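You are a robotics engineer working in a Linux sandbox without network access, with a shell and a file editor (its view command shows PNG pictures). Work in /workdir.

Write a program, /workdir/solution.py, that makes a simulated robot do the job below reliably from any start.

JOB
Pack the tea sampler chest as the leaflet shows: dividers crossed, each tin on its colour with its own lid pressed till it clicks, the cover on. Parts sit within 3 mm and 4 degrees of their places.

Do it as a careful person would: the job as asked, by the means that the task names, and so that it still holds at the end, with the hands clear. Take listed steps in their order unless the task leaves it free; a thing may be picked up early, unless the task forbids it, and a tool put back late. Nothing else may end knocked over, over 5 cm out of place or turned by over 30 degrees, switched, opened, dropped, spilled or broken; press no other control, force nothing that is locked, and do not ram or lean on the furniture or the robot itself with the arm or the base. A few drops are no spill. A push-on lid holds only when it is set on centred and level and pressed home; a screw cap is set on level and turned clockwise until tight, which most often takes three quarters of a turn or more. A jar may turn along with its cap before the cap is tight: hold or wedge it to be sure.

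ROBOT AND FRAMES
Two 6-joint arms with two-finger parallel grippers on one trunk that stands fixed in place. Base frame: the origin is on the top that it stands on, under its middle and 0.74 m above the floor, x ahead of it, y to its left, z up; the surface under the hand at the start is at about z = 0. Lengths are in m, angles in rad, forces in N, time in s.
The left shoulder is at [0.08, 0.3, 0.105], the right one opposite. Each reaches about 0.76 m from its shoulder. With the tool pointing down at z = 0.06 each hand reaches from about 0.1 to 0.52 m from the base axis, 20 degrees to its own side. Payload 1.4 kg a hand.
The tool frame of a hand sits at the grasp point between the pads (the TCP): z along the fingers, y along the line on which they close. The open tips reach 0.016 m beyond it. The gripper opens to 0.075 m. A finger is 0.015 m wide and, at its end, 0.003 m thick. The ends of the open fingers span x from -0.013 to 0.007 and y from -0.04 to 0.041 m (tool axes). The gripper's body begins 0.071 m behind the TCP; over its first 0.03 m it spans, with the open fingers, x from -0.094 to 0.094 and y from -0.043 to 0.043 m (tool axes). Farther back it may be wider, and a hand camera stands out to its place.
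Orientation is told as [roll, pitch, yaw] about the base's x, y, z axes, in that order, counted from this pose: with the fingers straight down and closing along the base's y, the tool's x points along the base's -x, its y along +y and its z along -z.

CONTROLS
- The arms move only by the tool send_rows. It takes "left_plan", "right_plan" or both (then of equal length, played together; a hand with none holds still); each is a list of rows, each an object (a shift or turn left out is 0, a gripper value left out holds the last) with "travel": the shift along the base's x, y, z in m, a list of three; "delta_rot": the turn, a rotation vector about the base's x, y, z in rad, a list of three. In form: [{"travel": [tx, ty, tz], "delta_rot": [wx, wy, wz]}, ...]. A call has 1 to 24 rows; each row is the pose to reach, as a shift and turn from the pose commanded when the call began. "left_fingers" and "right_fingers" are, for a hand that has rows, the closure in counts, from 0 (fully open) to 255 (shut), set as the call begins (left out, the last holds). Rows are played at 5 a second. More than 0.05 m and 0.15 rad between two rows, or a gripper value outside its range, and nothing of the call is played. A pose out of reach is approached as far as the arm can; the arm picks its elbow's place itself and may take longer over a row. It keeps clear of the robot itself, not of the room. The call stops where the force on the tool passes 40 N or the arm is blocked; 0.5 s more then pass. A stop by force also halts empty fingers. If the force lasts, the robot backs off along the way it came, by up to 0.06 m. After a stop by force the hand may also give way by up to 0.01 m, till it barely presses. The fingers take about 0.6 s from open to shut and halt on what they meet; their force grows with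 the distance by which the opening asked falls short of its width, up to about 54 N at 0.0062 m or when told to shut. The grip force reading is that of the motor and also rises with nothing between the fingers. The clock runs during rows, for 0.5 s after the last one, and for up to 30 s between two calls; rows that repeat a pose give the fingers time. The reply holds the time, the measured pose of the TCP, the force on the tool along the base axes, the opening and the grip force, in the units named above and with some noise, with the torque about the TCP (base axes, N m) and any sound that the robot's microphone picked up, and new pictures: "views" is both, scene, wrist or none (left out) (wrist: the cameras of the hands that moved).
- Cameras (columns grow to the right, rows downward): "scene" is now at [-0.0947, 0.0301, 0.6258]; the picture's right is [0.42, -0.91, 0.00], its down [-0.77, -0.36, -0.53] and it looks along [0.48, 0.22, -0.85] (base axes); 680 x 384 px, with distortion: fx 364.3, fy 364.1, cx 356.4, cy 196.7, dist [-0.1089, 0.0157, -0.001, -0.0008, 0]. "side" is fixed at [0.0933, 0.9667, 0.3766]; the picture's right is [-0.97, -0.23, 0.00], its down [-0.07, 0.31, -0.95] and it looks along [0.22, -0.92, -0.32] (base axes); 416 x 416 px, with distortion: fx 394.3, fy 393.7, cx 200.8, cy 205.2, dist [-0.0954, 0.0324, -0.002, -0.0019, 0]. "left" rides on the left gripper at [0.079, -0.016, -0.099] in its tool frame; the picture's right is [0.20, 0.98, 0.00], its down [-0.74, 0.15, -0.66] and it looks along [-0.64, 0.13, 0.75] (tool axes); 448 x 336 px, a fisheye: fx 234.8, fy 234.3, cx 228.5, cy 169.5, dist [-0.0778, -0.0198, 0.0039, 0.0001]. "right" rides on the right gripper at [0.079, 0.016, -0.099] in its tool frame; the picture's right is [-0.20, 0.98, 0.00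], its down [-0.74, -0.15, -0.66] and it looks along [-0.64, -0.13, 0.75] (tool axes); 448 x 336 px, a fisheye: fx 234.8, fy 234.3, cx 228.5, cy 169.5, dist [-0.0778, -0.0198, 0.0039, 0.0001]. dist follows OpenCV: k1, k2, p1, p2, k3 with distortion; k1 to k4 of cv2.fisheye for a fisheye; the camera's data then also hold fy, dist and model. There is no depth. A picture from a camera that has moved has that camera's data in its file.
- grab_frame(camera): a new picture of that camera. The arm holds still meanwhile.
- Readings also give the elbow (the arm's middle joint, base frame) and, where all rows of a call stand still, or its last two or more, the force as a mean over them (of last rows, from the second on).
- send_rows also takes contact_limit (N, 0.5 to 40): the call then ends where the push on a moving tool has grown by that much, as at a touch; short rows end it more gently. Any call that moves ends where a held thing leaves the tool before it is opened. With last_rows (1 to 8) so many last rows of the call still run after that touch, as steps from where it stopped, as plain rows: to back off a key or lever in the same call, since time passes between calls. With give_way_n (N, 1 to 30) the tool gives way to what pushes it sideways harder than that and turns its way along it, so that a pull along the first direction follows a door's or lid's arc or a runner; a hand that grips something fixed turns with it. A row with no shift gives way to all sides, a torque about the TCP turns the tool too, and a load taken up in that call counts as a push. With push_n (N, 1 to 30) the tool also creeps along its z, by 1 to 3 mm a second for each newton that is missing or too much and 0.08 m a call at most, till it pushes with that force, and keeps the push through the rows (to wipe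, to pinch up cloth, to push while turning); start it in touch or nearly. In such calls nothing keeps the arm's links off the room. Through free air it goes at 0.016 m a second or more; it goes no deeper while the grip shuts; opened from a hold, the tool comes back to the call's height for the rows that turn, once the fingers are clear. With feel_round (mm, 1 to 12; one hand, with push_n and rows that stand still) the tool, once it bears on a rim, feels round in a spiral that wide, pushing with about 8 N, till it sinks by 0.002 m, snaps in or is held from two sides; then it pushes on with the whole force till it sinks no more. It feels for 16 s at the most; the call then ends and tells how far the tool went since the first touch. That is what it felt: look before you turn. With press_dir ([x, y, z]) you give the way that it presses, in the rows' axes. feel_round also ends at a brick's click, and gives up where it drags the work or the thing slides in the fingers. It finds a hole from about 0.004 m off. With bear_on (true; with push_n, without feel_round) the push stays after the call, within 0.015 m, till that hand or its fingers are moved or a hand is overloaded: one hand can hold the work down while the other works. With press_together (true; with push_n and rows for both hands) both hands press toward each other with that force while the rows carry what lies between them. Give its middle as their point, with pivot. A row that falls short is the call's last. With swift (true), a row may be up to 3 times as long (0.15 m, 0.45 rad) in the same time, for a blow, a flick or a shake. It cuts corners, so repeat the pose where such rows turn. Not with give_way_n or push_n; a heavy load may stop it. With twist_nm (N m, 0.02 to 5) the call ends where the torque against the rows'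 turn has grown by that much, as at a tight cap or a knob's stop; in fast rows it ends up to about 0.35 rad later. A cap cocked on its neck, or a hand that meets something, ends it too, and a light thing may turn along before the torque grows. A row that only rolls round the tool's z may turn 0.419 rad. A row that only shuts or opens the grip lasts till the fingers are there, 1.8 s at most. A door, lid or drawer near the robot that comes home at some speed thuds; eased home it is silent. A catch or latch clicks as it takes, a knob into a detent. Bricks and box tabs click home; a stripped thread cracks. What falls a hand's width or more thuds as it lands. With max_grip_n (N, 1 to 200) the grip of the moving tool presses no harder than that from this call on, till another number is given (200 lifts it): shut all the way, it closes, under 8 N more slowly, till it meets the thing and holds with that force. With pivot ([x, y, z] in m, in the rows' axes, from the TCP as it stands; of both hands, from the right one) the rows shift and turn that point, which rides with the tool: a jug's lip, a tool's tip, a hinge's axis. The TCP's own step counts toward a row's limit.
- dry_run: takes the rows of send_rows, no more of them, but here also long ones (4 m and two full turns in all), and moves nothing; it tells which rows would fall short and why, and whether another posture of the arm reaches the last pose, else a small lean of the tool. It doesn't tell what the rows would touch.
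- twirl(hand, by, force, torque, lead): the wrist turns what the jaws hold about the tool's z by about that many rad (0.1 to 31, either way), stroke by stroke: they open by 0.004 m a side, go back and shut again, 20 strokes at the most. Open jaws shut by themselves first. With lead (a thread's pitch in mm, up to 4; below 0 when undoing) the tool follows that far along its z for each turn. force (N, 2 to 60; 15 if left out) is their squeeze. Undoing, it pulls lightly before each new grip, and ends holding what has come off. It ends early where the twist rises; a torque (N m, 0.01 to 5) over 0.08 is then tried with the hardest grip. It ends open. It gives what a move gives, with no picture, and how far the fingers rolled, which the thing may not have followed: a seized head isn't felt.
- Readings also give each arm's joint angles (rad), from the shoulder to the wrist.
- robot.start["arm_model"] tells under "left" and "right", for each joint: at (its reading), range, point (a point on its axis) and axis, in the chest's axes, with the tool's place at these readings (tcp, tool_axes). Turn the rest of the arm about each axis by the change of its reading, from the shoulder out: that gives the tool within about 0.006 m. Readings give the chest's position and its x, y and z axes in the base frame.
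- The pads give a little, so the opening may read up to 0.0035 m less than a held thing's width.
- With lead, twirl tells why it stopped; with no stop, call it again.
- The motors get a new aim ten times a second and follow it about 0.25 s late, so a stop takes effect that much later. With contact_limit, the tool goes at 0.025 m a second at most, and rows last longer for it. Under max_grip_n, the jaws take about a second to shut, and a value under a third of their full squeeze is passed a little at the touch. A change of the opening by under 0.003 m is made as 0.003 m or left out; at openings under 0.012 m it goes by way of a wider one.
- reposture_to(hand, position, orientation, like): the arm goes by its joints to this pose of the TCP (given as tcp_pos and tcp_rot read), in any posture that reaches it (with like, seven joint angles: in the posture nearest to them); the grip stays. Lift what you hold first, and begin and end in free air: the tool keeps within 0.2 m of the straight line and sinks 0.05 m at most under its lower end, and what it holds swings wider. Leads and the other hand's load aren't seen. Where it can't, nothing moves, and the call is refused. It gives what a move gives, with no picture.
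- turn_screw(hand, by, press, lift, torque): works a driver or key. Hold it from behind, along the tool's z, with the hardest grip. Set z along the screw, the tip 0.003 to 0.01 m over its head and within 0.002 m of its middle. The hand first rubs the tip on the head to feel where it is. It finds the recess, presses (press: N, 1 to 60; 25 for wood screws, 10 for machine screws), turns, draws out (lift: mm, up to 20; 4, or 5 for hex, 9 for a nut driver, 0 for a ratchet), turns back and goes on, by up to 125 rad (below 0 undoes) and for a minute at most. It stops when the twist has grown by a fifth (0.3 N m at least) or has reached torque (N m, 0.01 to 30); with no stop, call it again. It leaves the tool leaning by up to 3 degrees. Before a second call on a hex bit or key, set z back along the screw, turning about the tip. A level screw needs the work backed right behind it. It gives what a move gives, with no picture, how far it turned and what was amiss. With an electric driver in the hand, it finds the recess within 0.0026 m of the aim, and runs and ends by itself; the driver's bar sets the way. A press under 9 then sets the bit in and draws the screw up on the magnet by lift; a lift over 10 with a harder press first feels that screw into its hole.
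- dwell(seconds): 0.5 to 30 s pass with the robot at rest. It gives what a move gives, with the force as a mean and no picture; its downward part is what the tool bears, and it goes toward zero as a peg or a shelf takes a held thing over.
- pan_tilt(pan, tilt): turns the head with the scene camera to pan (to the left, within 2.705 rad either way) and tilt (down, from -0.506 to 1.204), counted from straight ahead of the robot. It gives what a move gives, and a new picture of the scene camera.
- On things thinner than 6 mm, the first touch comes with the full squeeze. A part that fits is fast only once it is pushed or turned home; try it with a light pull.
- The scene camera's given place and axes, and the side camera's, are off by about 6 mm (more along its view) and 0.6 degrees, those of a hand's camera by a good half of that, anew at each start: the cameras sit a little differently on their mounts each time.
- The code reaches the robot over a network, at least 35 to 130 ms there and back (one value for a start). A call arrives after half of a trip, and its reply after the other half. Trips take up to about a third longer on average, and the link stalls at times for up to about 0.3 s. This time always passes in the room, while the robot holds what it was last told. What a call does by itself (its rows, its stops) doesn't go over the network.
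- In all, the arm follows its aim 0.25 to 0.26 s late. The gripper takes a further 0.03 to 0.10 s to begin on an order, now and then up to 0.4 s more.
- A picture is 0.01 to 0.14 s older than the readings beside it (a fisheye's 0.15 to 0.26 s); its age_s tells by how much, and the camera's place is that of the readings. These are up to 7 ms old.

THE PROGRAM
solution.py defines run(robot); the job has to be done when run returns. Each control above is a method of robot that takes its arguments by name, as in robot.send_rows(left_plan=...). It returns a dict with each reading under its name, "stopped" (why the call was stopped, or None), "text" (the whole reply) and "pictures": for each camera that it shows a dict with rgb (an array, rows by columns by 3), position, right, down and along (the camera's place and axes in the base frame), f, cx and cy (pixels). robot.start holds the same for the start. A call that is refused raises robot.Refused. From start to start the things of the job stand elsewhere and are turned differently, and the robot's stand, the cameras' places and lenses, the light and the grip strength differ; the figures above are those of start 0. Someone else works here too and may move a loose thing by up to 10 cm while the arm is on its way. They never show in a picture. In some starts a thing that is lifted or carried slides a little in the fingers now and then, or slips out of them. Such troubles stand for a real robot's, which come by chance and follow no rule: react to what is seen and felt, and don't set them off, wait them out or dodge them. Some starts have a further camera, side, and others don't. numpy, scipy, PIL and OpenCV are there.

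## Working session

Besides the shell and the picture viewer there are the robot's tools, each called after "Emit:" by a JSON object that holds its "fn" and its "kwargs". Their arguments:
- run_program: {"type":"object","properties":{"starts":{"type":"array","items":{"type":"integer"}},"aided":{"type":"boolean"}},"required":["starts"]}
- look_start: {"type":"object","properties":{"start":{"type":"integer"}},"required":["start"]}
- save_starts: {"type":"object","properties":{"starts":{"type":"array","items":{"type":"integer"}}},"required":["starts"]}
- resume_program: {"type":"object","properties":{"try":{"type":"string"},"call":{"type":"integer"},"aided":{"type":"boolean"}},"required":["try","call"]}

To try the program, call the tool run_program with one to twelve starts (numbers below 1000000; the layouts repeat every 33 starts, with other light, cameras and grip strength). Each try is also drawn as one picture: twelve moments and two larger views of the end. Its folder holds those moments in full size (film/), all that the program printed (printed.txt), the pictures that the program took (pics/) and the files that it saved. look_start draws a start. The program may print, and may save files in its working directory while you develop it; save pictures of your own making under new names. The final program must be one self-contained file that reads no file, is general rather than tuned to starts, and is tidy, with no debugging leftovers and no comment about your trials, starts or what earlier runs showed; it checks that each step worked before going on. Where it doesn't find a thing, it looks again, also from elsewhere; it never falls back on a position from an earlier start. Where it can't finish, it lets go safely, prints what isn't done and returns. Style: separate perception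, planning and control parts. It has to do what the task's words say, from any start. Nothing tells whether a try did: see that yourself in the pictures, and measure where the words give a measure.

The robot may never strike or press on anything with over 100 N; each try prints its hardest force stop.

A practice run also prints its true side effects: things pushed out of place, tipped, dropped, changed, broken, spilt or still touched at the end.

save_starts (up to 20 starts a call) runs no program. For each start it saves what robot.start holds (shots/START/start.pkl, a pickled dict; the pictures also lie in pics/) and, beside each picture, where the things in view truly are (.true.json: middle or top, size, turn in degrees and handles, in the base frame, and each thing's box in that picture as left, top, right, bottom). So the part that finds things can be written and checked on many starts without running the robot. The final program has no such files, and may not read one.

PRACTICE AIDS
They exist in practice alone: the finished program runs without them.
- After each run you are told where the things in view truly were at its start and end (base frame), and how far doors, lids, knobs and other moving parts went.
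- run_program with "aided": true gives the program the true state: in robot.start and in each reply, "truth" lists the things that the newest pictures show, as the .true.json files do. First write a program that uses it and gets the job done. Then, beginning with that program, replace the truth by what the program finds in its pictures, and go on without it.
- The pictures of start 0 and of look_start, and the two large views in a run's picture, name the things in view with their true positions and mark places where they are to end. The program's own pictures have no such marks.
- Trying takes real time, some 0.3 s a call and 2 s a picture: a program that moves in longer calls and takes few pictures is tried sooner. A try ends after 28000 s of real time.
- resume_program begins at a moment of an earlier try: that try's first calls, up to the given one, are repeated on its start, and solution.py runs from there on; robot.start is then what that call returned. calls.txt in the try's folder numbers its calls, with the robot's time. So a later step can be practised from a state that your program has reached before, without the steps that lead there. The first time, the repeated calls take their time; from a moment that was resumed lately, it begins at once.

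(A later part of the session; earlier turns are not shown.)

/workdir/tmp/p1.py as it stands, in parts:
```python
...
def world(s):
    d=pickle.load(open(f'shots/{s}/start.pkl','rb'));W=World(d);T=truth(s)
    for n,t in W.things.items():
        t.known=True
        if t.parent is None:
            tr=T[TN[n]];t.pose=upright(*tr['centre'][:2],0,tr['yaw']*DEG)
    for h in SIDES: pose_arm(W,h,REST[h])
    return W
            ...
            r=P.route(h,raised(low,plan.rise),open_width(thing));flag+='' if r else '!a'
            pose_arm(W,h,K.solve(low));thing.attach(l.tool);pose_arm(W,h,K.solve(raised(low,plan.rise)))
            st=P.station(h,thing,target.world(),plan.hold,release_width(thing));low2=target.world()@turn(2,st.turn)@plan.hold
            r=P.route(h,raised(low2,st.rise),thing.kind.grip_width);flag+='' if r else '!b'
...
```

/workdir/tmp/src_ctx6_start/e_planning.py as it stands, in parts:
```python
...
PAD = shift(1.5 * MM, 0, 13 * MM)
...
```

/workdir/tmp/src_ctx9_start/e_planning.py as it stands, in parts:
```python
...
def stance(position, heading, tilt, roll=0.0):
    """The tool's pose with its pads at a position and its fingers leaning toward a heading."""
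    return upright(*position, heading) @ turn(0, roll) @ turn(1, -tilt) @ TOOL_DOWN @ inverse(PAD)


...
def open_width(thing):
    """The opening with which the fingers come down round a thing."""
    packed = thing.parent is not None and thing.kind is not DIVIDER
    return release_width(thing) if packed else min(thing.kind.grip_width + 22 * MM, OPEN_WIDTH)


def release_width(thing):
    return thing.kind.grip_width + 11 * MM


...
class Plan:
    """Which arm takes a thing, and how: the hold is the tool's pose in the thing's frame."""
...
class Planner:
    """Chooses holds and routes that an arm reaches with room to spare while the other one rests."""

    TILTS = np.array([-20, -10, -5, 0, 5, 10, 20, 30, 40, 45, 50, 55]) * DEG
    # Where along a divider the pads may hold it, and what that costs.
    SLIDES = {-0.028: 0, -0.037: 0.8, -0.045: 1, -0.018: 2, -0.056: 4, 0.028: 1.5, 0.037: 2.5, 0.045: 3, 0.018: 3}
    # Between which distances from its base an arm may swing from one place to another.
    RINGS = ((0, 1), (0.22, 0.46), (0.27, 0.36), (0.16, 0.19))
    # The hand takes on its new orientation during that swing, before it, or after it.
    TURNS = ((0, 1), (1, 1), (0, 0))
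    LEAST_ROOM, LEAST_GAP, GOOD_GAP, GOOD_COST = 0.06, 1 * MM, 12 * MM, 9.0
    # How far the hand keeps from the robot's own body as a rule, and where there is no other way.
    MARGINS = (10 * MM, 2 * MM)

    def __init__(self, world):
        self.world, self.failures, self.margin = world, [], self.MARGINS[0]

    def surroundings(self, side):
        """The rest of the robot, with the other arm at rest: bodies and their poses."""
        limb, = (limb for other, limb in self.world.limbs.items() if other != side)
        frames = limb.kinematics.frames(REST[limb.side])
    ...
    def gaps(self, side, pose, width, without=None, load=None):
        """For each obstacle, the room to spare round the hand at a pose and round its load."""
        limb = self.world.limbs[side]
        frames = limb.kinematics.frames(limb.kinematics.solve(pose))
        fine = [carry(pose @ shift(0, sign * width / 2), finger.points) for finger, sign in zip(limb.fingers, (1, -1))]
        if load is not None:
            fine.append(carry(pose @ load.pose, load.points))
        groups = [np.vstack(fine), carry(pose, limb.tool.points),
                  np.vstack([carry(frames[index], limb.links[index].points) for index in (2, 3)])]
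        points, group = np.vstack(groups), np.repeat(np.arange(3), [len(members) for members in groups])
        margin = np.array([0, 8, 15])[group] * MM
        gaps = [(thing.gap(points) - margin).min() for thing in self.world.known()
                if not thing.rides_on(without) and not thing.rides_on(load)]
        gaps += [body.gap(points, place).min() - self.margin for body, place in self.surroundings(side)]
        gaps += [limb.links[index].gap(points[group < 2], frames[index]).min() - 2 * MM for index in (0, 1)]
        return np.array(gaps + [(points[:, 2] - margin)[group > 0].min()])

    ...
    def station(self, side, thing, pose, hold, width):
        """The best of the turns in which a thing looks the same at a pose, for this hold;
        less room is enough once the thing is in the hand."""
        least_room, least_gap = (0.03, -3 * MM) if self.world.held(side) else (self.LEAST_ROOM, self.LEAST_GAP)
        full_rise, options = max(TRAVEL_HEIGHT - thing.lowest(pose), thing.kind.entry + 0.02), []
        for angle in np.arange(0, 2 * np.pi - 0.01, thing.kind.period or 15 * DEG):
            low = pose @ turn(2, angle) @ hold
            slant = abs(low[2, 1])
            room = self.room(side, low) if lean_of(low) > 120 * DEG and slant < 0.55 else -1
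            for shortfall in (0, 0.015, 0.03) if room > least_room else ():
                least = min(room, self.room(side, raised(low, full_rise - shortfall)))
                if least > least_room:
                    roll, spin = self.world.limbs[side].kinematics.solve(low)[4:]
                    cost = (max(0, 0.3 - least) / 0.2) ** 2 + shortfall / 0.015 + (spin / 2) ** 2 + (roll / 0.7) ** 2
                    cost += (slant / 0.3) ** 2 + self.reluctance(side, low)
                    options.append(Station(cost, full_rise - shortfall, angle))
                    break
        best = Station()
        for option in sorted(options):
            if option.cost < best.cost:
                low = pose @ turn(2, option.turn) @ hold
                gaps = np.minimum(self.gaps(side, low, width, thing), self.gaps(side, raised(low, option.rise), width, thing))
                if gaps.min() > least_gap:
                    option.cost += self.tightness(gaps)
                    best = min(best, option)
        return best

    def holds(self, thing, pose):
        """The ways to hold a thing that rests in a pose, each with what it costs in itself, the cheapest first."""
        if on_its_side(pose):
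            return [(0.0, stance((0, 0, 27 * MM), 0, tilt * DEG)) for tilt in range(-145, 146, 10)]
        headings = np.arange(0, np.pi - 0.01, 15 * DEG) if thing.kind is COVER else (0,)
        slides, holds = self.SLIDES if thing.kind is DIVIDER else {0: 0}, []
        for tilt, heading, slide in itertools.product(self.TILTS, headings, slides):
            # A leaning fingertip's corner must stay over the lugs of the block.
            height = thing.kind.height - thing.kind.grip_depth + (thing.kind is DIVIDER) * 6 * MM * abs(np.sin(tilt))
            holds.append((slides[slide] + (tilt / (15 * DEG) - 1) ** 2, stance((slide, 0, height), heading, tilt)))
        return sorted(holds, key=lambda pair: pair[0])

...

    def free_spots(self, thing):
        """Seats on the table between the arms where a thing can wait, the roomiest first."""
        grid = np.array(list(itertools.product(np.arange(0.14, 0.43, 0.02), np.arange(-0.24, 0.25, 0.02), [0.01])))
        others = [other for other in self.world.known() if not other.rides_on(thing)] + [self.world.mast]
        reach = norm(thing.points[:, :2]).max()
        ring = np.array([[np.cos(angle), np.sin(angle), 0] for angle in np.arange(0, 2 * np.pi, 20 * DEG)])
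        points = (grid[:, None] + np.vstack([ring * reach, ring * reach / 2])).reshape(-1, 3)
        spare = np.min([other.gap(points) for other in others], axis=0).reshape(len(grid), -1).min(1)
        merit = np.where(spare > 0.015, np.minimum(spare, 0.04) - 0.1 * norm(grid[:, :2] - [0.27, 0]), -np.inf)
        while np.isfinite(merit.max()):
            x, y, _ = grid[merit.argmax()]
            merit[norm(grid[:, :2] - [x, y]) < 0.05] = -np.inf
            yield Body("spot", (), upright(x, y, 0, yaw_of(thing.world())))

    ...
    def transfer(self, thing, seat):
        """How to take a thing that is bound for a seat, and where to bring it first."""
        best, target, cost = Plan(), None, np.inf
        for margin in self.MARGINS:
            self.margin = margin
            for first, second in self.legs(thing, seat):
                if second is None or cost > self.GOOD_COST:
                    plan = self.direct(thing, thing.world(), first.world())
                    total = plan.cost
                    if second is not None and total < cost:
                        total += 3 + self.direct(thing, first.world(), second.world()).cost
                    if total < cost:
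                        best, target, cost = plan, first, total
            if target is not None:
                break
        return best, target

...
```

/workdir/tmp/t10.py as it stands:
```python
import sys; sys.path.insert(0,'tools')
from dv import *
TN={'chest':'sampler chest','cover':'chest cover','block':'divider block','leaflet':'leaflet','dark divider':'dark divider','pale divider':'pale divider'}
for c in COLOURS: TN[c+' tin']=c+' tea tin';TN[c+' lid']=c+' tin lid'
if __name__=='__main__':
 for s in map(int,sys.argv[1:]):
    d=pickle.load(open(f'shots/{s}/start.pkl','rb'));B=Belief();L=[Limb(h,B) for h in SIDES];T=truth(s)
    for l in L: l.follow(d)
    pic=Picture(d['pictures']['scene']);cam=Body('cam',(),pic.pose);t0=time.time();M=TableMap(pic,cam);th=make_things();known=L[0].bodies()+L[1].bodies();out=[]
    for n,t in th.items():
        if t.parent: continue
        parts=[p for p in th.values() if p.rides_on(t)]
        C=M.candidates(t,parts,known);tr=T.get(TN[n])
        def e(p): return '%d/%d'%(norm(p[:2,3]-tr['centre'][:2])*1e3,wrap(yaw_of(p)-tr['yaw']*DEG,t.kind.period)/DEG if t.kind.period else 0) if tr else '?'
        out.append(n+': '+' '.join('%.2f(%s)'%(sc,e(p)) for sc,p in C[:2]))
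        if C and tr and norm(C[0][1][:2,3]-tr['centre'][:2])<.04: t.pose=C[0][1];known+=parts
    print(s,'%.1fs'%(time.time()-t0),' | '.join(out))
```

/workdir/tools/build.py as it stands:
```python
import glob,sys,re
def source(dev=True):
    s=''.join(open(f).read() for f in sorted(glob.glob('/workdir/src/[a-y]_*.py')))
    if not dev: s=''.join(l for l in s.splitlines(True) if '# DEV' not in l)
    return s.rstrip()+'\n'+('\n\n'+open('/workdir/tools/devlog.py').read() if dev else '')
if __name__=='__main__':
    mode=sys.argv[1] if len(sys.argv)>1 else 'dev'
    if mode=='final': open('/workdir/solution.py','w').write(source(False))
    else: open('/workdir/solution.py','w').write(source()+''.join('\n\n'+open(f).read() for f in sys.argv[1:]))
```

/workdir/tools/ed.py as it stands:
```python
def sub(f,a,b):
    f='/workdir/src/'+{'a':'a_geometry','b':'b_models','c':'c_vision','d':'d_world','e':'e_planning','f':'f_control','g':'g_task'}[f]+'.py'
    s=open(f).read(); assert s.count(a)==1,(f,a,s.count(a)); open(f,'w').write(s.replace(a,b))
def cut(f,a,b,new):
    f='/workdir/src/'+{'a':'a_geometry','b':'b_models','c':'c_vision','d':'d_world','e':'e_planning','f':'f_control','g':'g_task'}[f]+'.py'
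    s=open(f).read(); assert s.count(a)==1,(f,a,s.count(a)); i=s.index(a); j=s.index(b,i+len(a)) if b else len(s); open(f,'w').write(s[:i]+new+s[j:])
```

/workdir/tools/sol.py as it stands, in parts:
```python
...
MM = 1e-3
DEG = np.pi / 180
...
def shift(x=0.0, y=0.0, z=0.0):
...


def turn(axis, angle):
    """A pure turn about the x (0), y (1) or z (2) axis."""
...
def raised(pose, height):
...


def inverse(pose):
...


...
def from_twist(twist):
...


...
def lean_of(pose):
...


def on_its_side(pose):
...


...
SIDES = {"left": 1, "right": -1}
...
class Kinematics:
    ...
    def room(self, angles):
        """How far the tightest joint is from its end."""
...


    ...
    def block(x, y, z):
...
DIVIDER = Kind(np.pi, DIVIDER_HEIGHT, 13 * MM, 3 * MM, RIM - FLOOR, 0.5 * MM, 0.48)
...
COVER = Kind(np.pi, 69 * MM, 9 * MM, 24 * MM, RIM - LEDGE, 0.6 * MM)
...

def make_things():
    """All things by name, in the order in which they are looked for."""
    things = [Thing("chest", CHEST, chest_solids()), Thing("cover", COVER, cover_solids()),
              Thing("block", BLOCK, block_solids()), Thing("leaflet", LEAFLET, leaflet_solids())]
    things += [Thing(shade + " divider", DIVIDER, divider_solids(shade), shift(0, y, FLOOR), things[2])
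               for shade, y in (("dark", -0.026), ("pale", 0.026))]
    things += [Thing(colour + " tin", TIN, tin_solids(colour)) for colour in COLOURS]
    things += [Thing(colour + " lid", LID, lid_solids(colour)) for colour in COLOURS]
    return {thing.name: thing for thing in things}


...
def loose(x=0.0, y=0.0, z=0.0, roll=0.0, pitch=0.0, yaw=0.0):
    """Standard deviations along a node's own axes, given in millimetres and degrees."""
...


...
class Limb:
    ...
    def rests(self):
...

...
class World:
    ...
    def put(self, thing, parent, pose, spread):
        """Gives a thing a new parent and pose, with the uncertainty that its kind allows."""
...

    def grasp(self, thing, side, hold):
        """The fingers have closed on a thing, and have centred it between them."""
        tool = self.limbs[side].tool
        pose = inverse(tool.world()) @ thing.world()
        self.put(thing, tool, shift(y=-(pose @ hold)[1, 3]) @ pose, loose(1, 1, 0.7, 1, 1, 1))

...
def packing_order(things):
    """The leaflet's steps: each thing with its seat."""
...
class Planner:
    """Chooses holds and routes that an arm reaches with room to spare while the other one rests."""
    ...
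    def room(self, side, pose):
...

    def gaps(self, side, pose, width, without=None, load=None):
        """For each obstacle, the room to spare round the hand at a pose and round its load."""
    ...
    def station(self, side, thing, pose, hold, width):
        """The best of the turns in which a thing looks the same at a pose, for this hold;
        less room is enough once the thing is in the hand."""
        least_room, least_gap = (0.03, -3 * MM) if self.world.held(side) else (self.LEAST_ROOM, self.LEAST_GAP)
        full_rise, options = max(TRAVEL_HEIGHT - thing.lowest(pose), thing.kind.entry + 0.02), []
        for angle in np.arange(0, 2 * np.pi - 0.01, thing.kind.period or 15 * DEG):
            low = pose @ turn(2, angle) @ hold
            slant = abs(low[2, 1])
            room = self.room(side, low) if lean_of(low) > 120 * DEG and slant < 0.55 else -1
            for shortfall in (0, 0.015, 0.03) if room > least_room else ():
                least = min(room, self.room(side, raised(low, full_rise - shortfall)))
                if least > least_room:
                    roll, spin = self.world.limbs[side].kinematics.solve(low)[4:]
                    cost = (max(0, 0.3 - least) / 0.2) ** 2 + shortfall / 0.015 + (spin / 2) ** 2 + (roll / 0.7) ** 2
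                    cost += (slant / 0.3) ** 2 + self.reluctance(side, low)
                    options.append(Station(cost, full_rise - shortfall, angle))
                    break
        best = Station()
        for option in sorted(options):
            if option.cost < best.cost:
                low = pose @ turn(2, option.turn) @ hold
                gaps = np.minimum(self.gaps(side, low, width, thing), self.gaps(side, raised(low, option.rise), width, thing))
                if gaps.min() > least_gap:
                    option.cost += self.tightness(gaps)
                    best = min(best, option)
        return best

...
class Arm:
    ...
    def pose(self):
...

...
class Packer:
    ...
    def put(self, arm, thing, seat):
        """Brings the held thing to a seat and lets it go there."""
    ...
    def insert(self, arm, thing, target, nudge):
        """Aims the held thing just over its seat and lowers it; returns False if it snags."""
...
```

```bash
cd /workdir; cat tools/ed.py; cat > tmp/ed1.py <<'E'
import sys; sys.path.insert(0,'tools')
from ed import *
sub('b','''def make_things():''','''def squared(thing, pose):
    """A thing's pose in the tool's frame once the pads have closed: they turn a divider square to them."""
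    normal = pose[:3, 1] * np.sign(pose[1, 1]) * (thing.kind is DIVIDER)
    return PAD @ from_twist(np.r_[0, 0, 0, np.cross(normal, [0, 1, 0])]) @ inverse(PAD) @ pose


def make_things():''')
sub('d','''        pose = inverse(tool.world()) @ thing.world()
        self.put(thing, tool, shift(y=-(pose @ hold)[1, 3]) @ pose, loose(1, 1, 0.7, 1, 1, 1))''',
'''        pose = squared(thing, inverse(tool.world()) @ thing.world())
        self.put(thing, tool, shift(y=-(pose @ hold @ PAD)[1, 3]) @ pose, loose(1, 1, 0.7, 1, 1, 1))''')
sub('e','''    TILTS = np.array([-20, -10, -5, 0, 5, 10, 20, 30, 40, 45, 50, 55]) * DEG
''','''    TILTS = np.array([-20, -10, -5, 0, 5, 10, 20, 30, 40, 45, 50, 55]) * DEG
    # Flatter fingers reach farther, but their camera cannot see a seat.
    FLAT_TILTS = np.array([60, 65, 68, 70]) * DEG
''')
sub('e','''    # How far the hand keeps from the robot's own body as a rule, and where there is no other way.
    MARGINS = (10 * MM, 2 * MM)''','''    # How far the hand's body and the arm keep from all else as a rule, and where there is no other way.
    MARGINS = (10 * MM, 5 * MM, 2 * MM)''')
sub('e','''        margin = np.array([0, 8, 15])[group] * MM''','''        margin = np.array([0, 0.8, 1.5])[group] * self.margin''')
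sub('e','''            for shortfall in (0, 0.015, 0.03) if room > least_room else ():''','''            for shortfall in np.arange(0, full_rise - thing.kind.entry - 0.012, 0.015) if room > least_room else ():''')
cut('e','''    def holds(self, thing, pose):''','''    def free_spots(self, thing):''','''    def holds(self, thing, pose, exact):
        """The ways to hold a thing that rests in a pose, each with what it costs in itself, the cheapest first."""
        if on_its_side(pose):
            return [(0.0, stance((0, 0, 27 * MM), 0, tilt * DEG)) for tilt in range(-145, 146, 10)]
        tilts, headings, slides, holds = self.TILTS, {0: 0}, {0: 0}, []
        if thing.kind is DIVIDER:
            headings, slides = self.SKEWS, self.SLIDES
        elif thing.kind is COVER:
            tilts, headings = np.r_[tilts, [] if exact else self.FLAT_TILTS], dict.fromkeys(range(0, 180, 15), 0)
        for tilt, heading, slide in itertools.product(tilts, headings, slides):
            # A leaning fingertip's corner must stay over the lugs of the block, a flat hand's camera over the table.
            lift = 6 * MM * abs(np.sin(tilt)) if thing.kind is DIVIDER else 4 * MM * (tilt in self.FLAT_TILTS)
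            hold = stance((slide, 0, thing.kind.height - thing.kind.grip_depth + lift), heading * DEG, tilt)
            holds.append((slides[slide] + headings[heading] + (tilt / (15 * DEG) - 1) ** 2, hold))
        return sorted(holds, key=lambda pair: pair[0])

    def direct(self, thing, start, seat):
        """The best way for one arm to bring a thing from a pose to a seat."""
        best = Plan()
        for (cost, hold), side in itertools.product(self.holds(thing, start, seat.parent is not None), SIDES):
            if cost < best.cost:
                taking = self.station(side, thing, start, hold, open_width(thing))
                if cost + taking.cost < best.cost:
                    total, held = cost + taking.cost + 0.3 * self.world.limbs[side].rests(), squared(thing, inverse(hold))
                    total += self.station(side, thing, seat.world(), inverse(held), release_width(thing)).cost
                    if total < best.cost:
                        best = Plan(total, side, turn(2, taking.turn) @ hold, taking.rise)
        return best

''')
sub('e','''    # Between which distances''','''    # By how many degrees they may be askew to it as they close, which turns its block along, and what that costs.
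    SKEWS = {0: 0, -12: 15, 12: 15}
    # Between which distances''')
sub('e','''plan = self.direct(thing, thing.world(), first.world())''','''plan = self.direct(thing, thing.world(), first)''')
sub('e','''self.direct(thing, first.world(), second.world())''','''self.direct(thing, first.world(), second)''')
E
python3 tmp/ed1.py; grep -n "def direct" -B3 -A3 src/e_planning.py; sed -i 's/thing.attach(l.tool);pose_arm/thing.attach(l.tool);thing.pose=squared(thing,thing.pose);pose_arm/; s/st=P.station(h,thing,target.world(),plan.hold,release_width(thing));low2=target.world()@turn(2,st.turn)@plan.hold/st=P.station(h,thing,target.world(),inverse(thing.pose),release_width(thing));low2=target.world()@turn(2,st.turn)@inverse(thing.pose)/' tmp/p1.py; time python3 tmp/p1.py 20
```

```text
def sub(f,a,b):
    f='/workdir/src/'+{'a':'a_geometry','b':'b_models','c':'c_vision','d':'d_world','e':'e_planning','f':'f_control','g':'g_task'}[f]+'.py'
    s=open(f).read(); assert s.count(a)==1,(f,a,s.count(a)); open(f,'w').write(s.replace(a,b))
def cut(f,a,b,new):
    f='/workdir/src/'+{'a':'a_geometry','b':'b_models','c':'c_vision','d':'d_world','e':'e_planning','f':'f_control','g':'g_task'}[f]+'.py'
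    s=open(f).read(); assert s.count(a)==1,(f,a,s.count(a)); i=s.index(a); j=s.index(b,i+len(a)) if b else len(s); open(f,'w').write(s[:i]+new+s[j:])
172-            holds.append((slides[slide] + headings[heading] + (tilt / (15 * DEG) - 1) ** 2, hold))
173-        return sorted(holds, key=lambda pair: pair[0])
174-
175:    def direct(self, thing, start, seat):
176-        """The best way for one arm to bring a thing from a pose to a seat."""
177-        best = Plan()
178-        for (cost, hold), side in itertools.product(self.holds(thing, start, seat.parent is not None), SIDES):
20 5s ddL50/10 pdL55/27 rtR40/6 ytR30/4 gtL30/5 btL30/4 rlL40/4 ylR30/2 glL30/2 blL20/2 cover:NONE
real	0m5.919s
user	0m6.001s
sys	0m0.075s
```

```bash
cd /workdir; cat > tmp/p11.py <<'E'
from p1 import *
W=world(20);P=Planner(W);steps=packing_order(W.things)
for o,seat in steps[:-1]: o.parent,o.pose=seat.parent,seat.pose
t,seat=steps[-1];side='right'
P.margin=.002
spots=list(itertools.islice(P.free_spots(t),4));print([s.pose[:2,3] for s in spots])
for cost,hold in P.holds(t,t.world(),False):
    st=P.station(side,t,t.world(),hold,open_width(t))
    if np.isfinite(st.cost): print(round(180-lean_of(hold)/DEG),st,[P.station(side,t,s.world(),hold,release_width(t)).cost for s in spots])
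    else:
        for a in (0,np.pi):
            low=t.world()@turn(2,a)@hold
            if P.room(side,low)>0: print('no',round(180-lean_of(hold)/DEG),[round(P.room(side,raised(low,h)),2) for h in (0,.025,.04)],P.gaps(side,low,open_width(t),t).min()/MM)
E
python3 tmp/p11.py
```

```text
[array([ 0.26, -0.  ]), array([0.26, 0.06]), array([ 0.26, -0.06]), array([ 0.2, -0. ])]
no 68 [np.float64(0.13), np.float64(-0.02), -1.0] 8.303900574402046
no 68 [np.float64(0.1), -1.0, -1.0] 8.303900574402046
no 70 [np.float64(0.24), np.float64(0.15), np.float64(0.06)] 2.936702132391046
no 70 [np.float64(0.22), np.float64(0.12), np.float64(0.03)] 2.936702132391046
```

```bash
cd /workdir; cat > tmp/ed2.py <<'E'
import sys; sys.path.insert(0,'tools')
from ed import *
cut('e','''    def holds(self, thing, pose, exact):''','''    def direct(self''','''    def holds(self, thing, pose, exact):
        """The ways to hold a thing that rests in a pose, each with what it costs in itself, the cheapest first."""
        if on_its_side(pose):
            return [(0.0, stance((0, 0, 27 * MM), 0, tilt * DEG)) for tilt in range(-145, 146, 10)]
        height, holds = thing.kind.height - thing.kind.grip_depth, []
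        for tilt in np.r_[self.TILTS, self.FLAT_TILTS if thing.kind is COVER and not exact else []]:
            cost = (tilt / (15 * DEG) - 1) ** 2
            if thing.kind is DIVIDER:
                # A leaning fingertip's corner must stay over the lugs of the block.
                holds += [(cost + self.SLIDES[slide] + self.SKEWS[skew],
                           stance((slide, 0, height + 6 * MM * abs(np.sin(tilt))), skew * DEG, tilt))
                          for slide, skew in itertools.product(self.SLIDES, self.SKEWS)]
            else:
                hold = stance((-2 * MM, 0, height + 4 * MM) if tilt in self.FLAT_TILTS else (0, 0, height), 0, tilt)
                holds += [(cost, turn(2, heading) @ hold) for heading in np.arange(0, thing.kind.period + 0.01, 15 * DEG)]
        return sorted(holds, key=lambda pair: pair[0])

''')
sub('e','lean_of(low) > 120 * DEG','lean_of(low) > 108 * DEG')
E
python3 tmp/ed2.py; python3 tmp/p11.py; time python3 tmp/p1.py 20
```

```text
[array([ 0.26, -0.  ]), array([0.26, 0.06]), array([ 0.26, -0.06]), array([ 0.2, -0. ])]
no 68 [np.float64(0.17), np.float64(0.04), -1.0] 8.303900574402046
no 68 [np.float64(0.14), np.float64(0.01), -1.0] 8.303900574402046
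no 68 [np.float64(0.17), np.float64(0.04), -1.0] 8.303900574402046
70 Station(cost=np.float64(5.59496036667075), rise=np.float64(0.03970000000000001), turn=np.float64(3.141592653589793)) [np.float64(3.2966245022306158), np.float64(3.441354730965696), np.float64(3.1525553005436615), inf]
70 Station(cost=np.float64(5.902851209200606), rise=np.float64(0.03970000000000001), turn=np.float64(0.0)) [np.float64(4.43957516020693), np.float64(4.540862829137436), np.float64(4.28412844076401), inf]
70 Station(cost=np.float64(5.59496036667075), rise=np.float64(0.03970000000000001), turn=np.float64(0.0)) [np.float64(3.2966245022306158), np.float64(3.441354730965696), np.float64(3.1525553005436615), inf]
20 10s ddL50/10 pdL55/27 rtR40/6 ytR30/4 gtL30/5 btL30/4 rlL40/4 ylR30/2 glL30/2 blL20/2 ccR70/22> ccR40/3
real	0m10.478s
user	0m10.592s
sys	0m0.028s
```

```bash
cd /workdir; cat > tmp/ed3.py <<'E'
import sys; sys.path.insert(0,'tools')
from ed import *
sub('e','''for heading in np.arange(0, thing.kind.period + 0.01, 15 * DEG)]''','''for heading in range(0, 180 if thing.kind is COVER else 1, 15)]''')
sub('e','''turn(2, heading) @ hold) for''','''turn(2, heading * DEG) @ hold) for''')
E
python3 tmp/ed3.py; python3 tools/build.py; time python3 tmp/p1.py 20 1 16
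```

```text
20 9s ddL50/10 pdL55/27 rtR40/6 ytR30/4 gtL30/5 btL30/4 rlL40/4 ylR30/2 glL30/2 blL20/2 ccR70/22> ccR40/3
1 9s ddL20/3 pdL10/2 rtL20/3 ytR30/4 gtL10/2 btL20/4 rlL30/2 ylR20/1 glR30/2 blR20/1 ccL20/1
16 7s ddR30/2 pdL10/2 rtR10/2 ytR10/2 gtL10/3 btR30/7 rlR20/1 ylR20/1 glR10/1 blR20/1 ccL20/1
real	0m25.666s
user	0m25.751s
sys	0m0.068s
```

Emit:
{"fn": "run_program", "kwargs": {"starts": [20,53,86], "aided": true}}

```text
start 20: the program ran to its end; ended at 1147 s after 773 calls; force stops 0; side effects: none; picture: runs/036_start20/film.png
truly, at the start (base frame, m): sampler chest middle [0.517, -0.004, 0.021], turned -156.0 degrees; dark divider middle [0.722, 0.171, 0.025], turned -175.0 degrees; pale divider middle [0.726, 0.119, 0.025], turned -175.0 degrees; red tea tin middle [0.116, -0.032, 0.029], turned 168.0 degrees; yellow tea tin middle [0.273, -0.276, 0.029], turned -27.0 degrees; green tea tin middle [0.317, 0.031, 0.029], turned 164.0 degrees; blue tea tin middle [0.354, 0.281, 0.029], turned -76.0 degrees; chest cover middle [0.768, -0.101, 0.035], turned -158.0 degrees; red tin lid middle [0.345, -0.058, 0.008], turned 16.0 degrees; yellow tin lid middle [0.216, -0.035, 0.008], turned -33.0 degrees; green tin lid middle [0.289, -0.171, 0.008], turned -51.0 degrees; blue tin lid middle [0.224, 0.086, 0.008], turned -2.0 degrees; leaflet middle [0.588, -0.346, 0.133], turned 179.0 degrees; divider block middle [0.724, 0.145, 0.01], turned -175.0 degrees
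truly, at the end (base frame, m): sampler chest middle [0.515, -0.001, 0.021], turned -154.0 degrees; dark divider middle [0.515, -0.001, 0.025], turned -154.0 degrees; pale divider middle [0.514, -0.001, 0.025], turned 116.0 degrees; red tea tin middle [0.557, -0.014, 0.037], turned 115.0 degrees; yellow tea tin middle [0.501, -0.042, 0.037], turned 29.0 degrees; green tea tin middle [0.531, 0.041, 0.037], turned 174.0 degrees; blue tea tin middle [0.473, 0.013, 0.037], turned -96.0 degrees; chest cover middle [0.515, 0.0, 0.065], turned -154.0 degrees; red tin lid middle [0.557, -0.014, 0.063], turned 37.0 degrees; yellow tin lid middle [0.501, -0.042, 0.063], turned -22.0 degrees; green tin lid middle [0.531, 0.041, 0.063], turned -10.0 degrees; blue tin lid middle [0.473, 0.013, 0.063], turned 22.0 degrees; leaflet middle [0.588, -0.346, 0.133], turned 179.0 degrees
The red lid: stopped in row 3 (right hand): the arm was blocked (hand on something outside); the commanded pose is now the measured one.
The red tin: the right arm fell short.
tins off r 1.0 y 2.2 g 0.0 b 1.2
calls 772 looks 234 cpu 114 t 1147.2

start 53: the program ran to its end; ended at 79 s after 31 calls; force stops 0; side effects: none; picture: runs/036_start53/film.png
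truly, at the start (base frame, m): sampler chest middle [0.517, -0.004, 0.021], turned -156.0 degrees; dark divider middle [0.722, 0.171, 0.025], turned -175.0 degrees; pale divider middle [0.726, 0.119, 0.025], turned -175.0 degrees; red tea tin middle [0.116, -0.032, 0.029], turned 168.0 degrees; yellow tea tin middle [0.273, -0.276, 0.029], turned -27.0 degrees; green tea tin middle [0.317, 0.031, 0.029], turned 164.0 degrees; blue tea tin middle [0.354, 0.281, 0.029], turned -76.0 degrees; chest cover middle [0.768, -0.101, 0.035], turned -158.0 degrees; red tin lid middle [0.345, -0.058, 0.008], turned 16.0 degrees; yellow tin lid middle [0.216, -0.035, 0.008], turned -33.0 degrees; green tin lid middle [0.289, -0.171, 0.008], turned -51.0 degrees; blue tin lid middle [0.224, 0.086, 0.008], turned -2.0 degrees; leaflet middle [0.588, -0.346, 0.133], turned 179.0 degrees; divider block middle [0.724, 0.145, 0.01], turned -175.0 degrees
truly, at the end (base frame, m): sampler chest middle [0.517, -0.004, 0.021], turned -156.0 degrees; dark divider middle [0.722, 0.171, 0.025], turned -175.0 degrees; pale divider middle [0.726, 0.119, 0.025], turned -175.0 degrees; red tea tin middle [0.116, -0.032, 0.029], turned 168.0 degrees; yellow tea tin middle [0.273, -0.276, 0.029], turned -27.0 degrees; green tea tin middle [0.317, 0.031, 0.029], turned 164.0 degrees; blue tea tin middle [0.354, 0.281, 0.029], turned -76.0 degrees; chest cover middle [0.768, -0.101, 0.035], turned -158.0 degrees; red tin lid middle [0.345, -0.058, 0.008], turned 16.0 degrees; yellow tin lid middle [0.216, -0.035, 0.008], turned -33.0 degrees; green tin lid middle [0.289, -0.171, 0.008], turned -51.0 degrees; blue tin lid middle [0.224, 0.086, 0.008], turned -2.0 degrees; divider block middle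 [0.724, 0.145, 0.01], turned -175.0 degrees; leaflet middle [0.588, -0.346, 0.133], turned 179.0 degrees
ndidates
    matches = [self._match(thing, parts, seed, *posture) for seed in seeds for posture in thing.postures()]
               ~~~~~~~~~~~^^^^^^^^^^^^^^^^^^^^^^^^^^^^^^
  File "solution.py", line 840, in _match
    cells = seed + (np.indices((2 * half + 1,) * 2).reshape(2, -1).T - half) * stride
                    ~~~~~~~~~~^^^^^^^^^^^^^^^^^^^^^
    res = empty((N,) + dimensions, dtype=dtype)
ValueError: negative dimensions are not allowed

tins off r 218.0 y 283.8 g 322.0 b 261.6
calls 30 looks 11 cpu 15 t 77.3

start 86: the program ran to its end; ended at 104 s after 42 calls; force stops 0; side effects: none; picture: runs/036_start86/film.png
truly, at the start (base frame, m): sampler chest middle [0.517, -0.004, 0.021], turned -156.0 degrees; dark divider middle [0.722, 0.171, 0.025], turned -175.0 degrees; pale divider middle [0.726, 0.119, 0.025], turned -175.0 degrees; red tea tin middle [0.116, -0.032, 0.029], turned 168.0 degrees; yellow tea tin middle [0.273, -0.276, 0.029], turned -27.0 degrees; green tea tin middle [0.317, 0.031, 0.029], turned 164.0 degrees; blue tea tin middle [0.354, 0.281, 0.029], turned -76.0 degrees; chest cover middle [0.768, -0.101, 0.035], turned -158.0 degrees; red tin lid middle [0.345, -0.058, 0.008], turned 16.0 degrees; yellow tin lid middle [0.216, -0.035, 0.008], turned -33.0 degrees; green tin lid middle [0.289, -0.171, 0.008], turned -51.0 degrees; blue tin lid middle [0.224, 0.086, 0.008], turned -2.0 degrees; leaflet middle [0.588, -0.346, 0.133], turned 179.0 degrees; divider block middle [0.724, 0.145, 0.01], turned -175.0 degrees
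truly, at the end (base frame, m): sampler chest middle [0.517, -0.004, 0.021], turned -156.0 degrees; dark divider middle [0.722, 0.171, 0.025], turned -175.0 degrees; pale divider middle [0.726, 0.119, 0.025], turned -175.0 degrees; red tea tin middle [0.116, -0.032, 0.029], turned 168.0 degrees; yellow tea tin middle [0.273, -0.276, 0.029], turned -27.0 degrees; green tea tin middle [0.317, 0.031, 0.029], turned 164.0 degrees; blue tea tin middle [0.354, 0.281, 0.029], turned -76.0 degrees; chest cover middle [0.768, -0.101, 0.035], turned -158.0 degrees; red tin lid middle [0.345, -0.058, 0.008], turned 16.0 degrees; yellow tin lid middle [0.216, -0.035, 0.008], turned -33.0 degrees; green tin lid middle [0.289, -0.171, 0.008], turned -51.0 degrees; blue tin lid middle [0.224, 0.086, 0.008], turned -2.0 degrees; divider block middle [0.724, 0.145, 0.01], turned -175.0 degrees; leaflet middle [0.588, -0.346, 0.133], turned 179.0 degrees
ndidates
    matches = [self._match(thing, parts, seed, *posture) for seed in seeds for posture in thing.postures()]
               ~~~~~~~~~~~^^^^^^^^^^^^^^^^^^^^^^^^^^^^^^
  File "solution.py", line 840, in _match
    cells = seed + (np.indices((2 * half + 1,) * 2).reshape(2, -1).T - half) * stride
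                    ~~~~~~~~~~^^^^^^^^^^^^^^^^^^^^^
    res = empty((N,) + dimensions, dtype=dtype)
ValueError: negative dimensions are not allowed

tins off r 218.0 y 283.8 g 322.0 b 261.6
calls 41 looks 16 cpu 22 t 102.2
```

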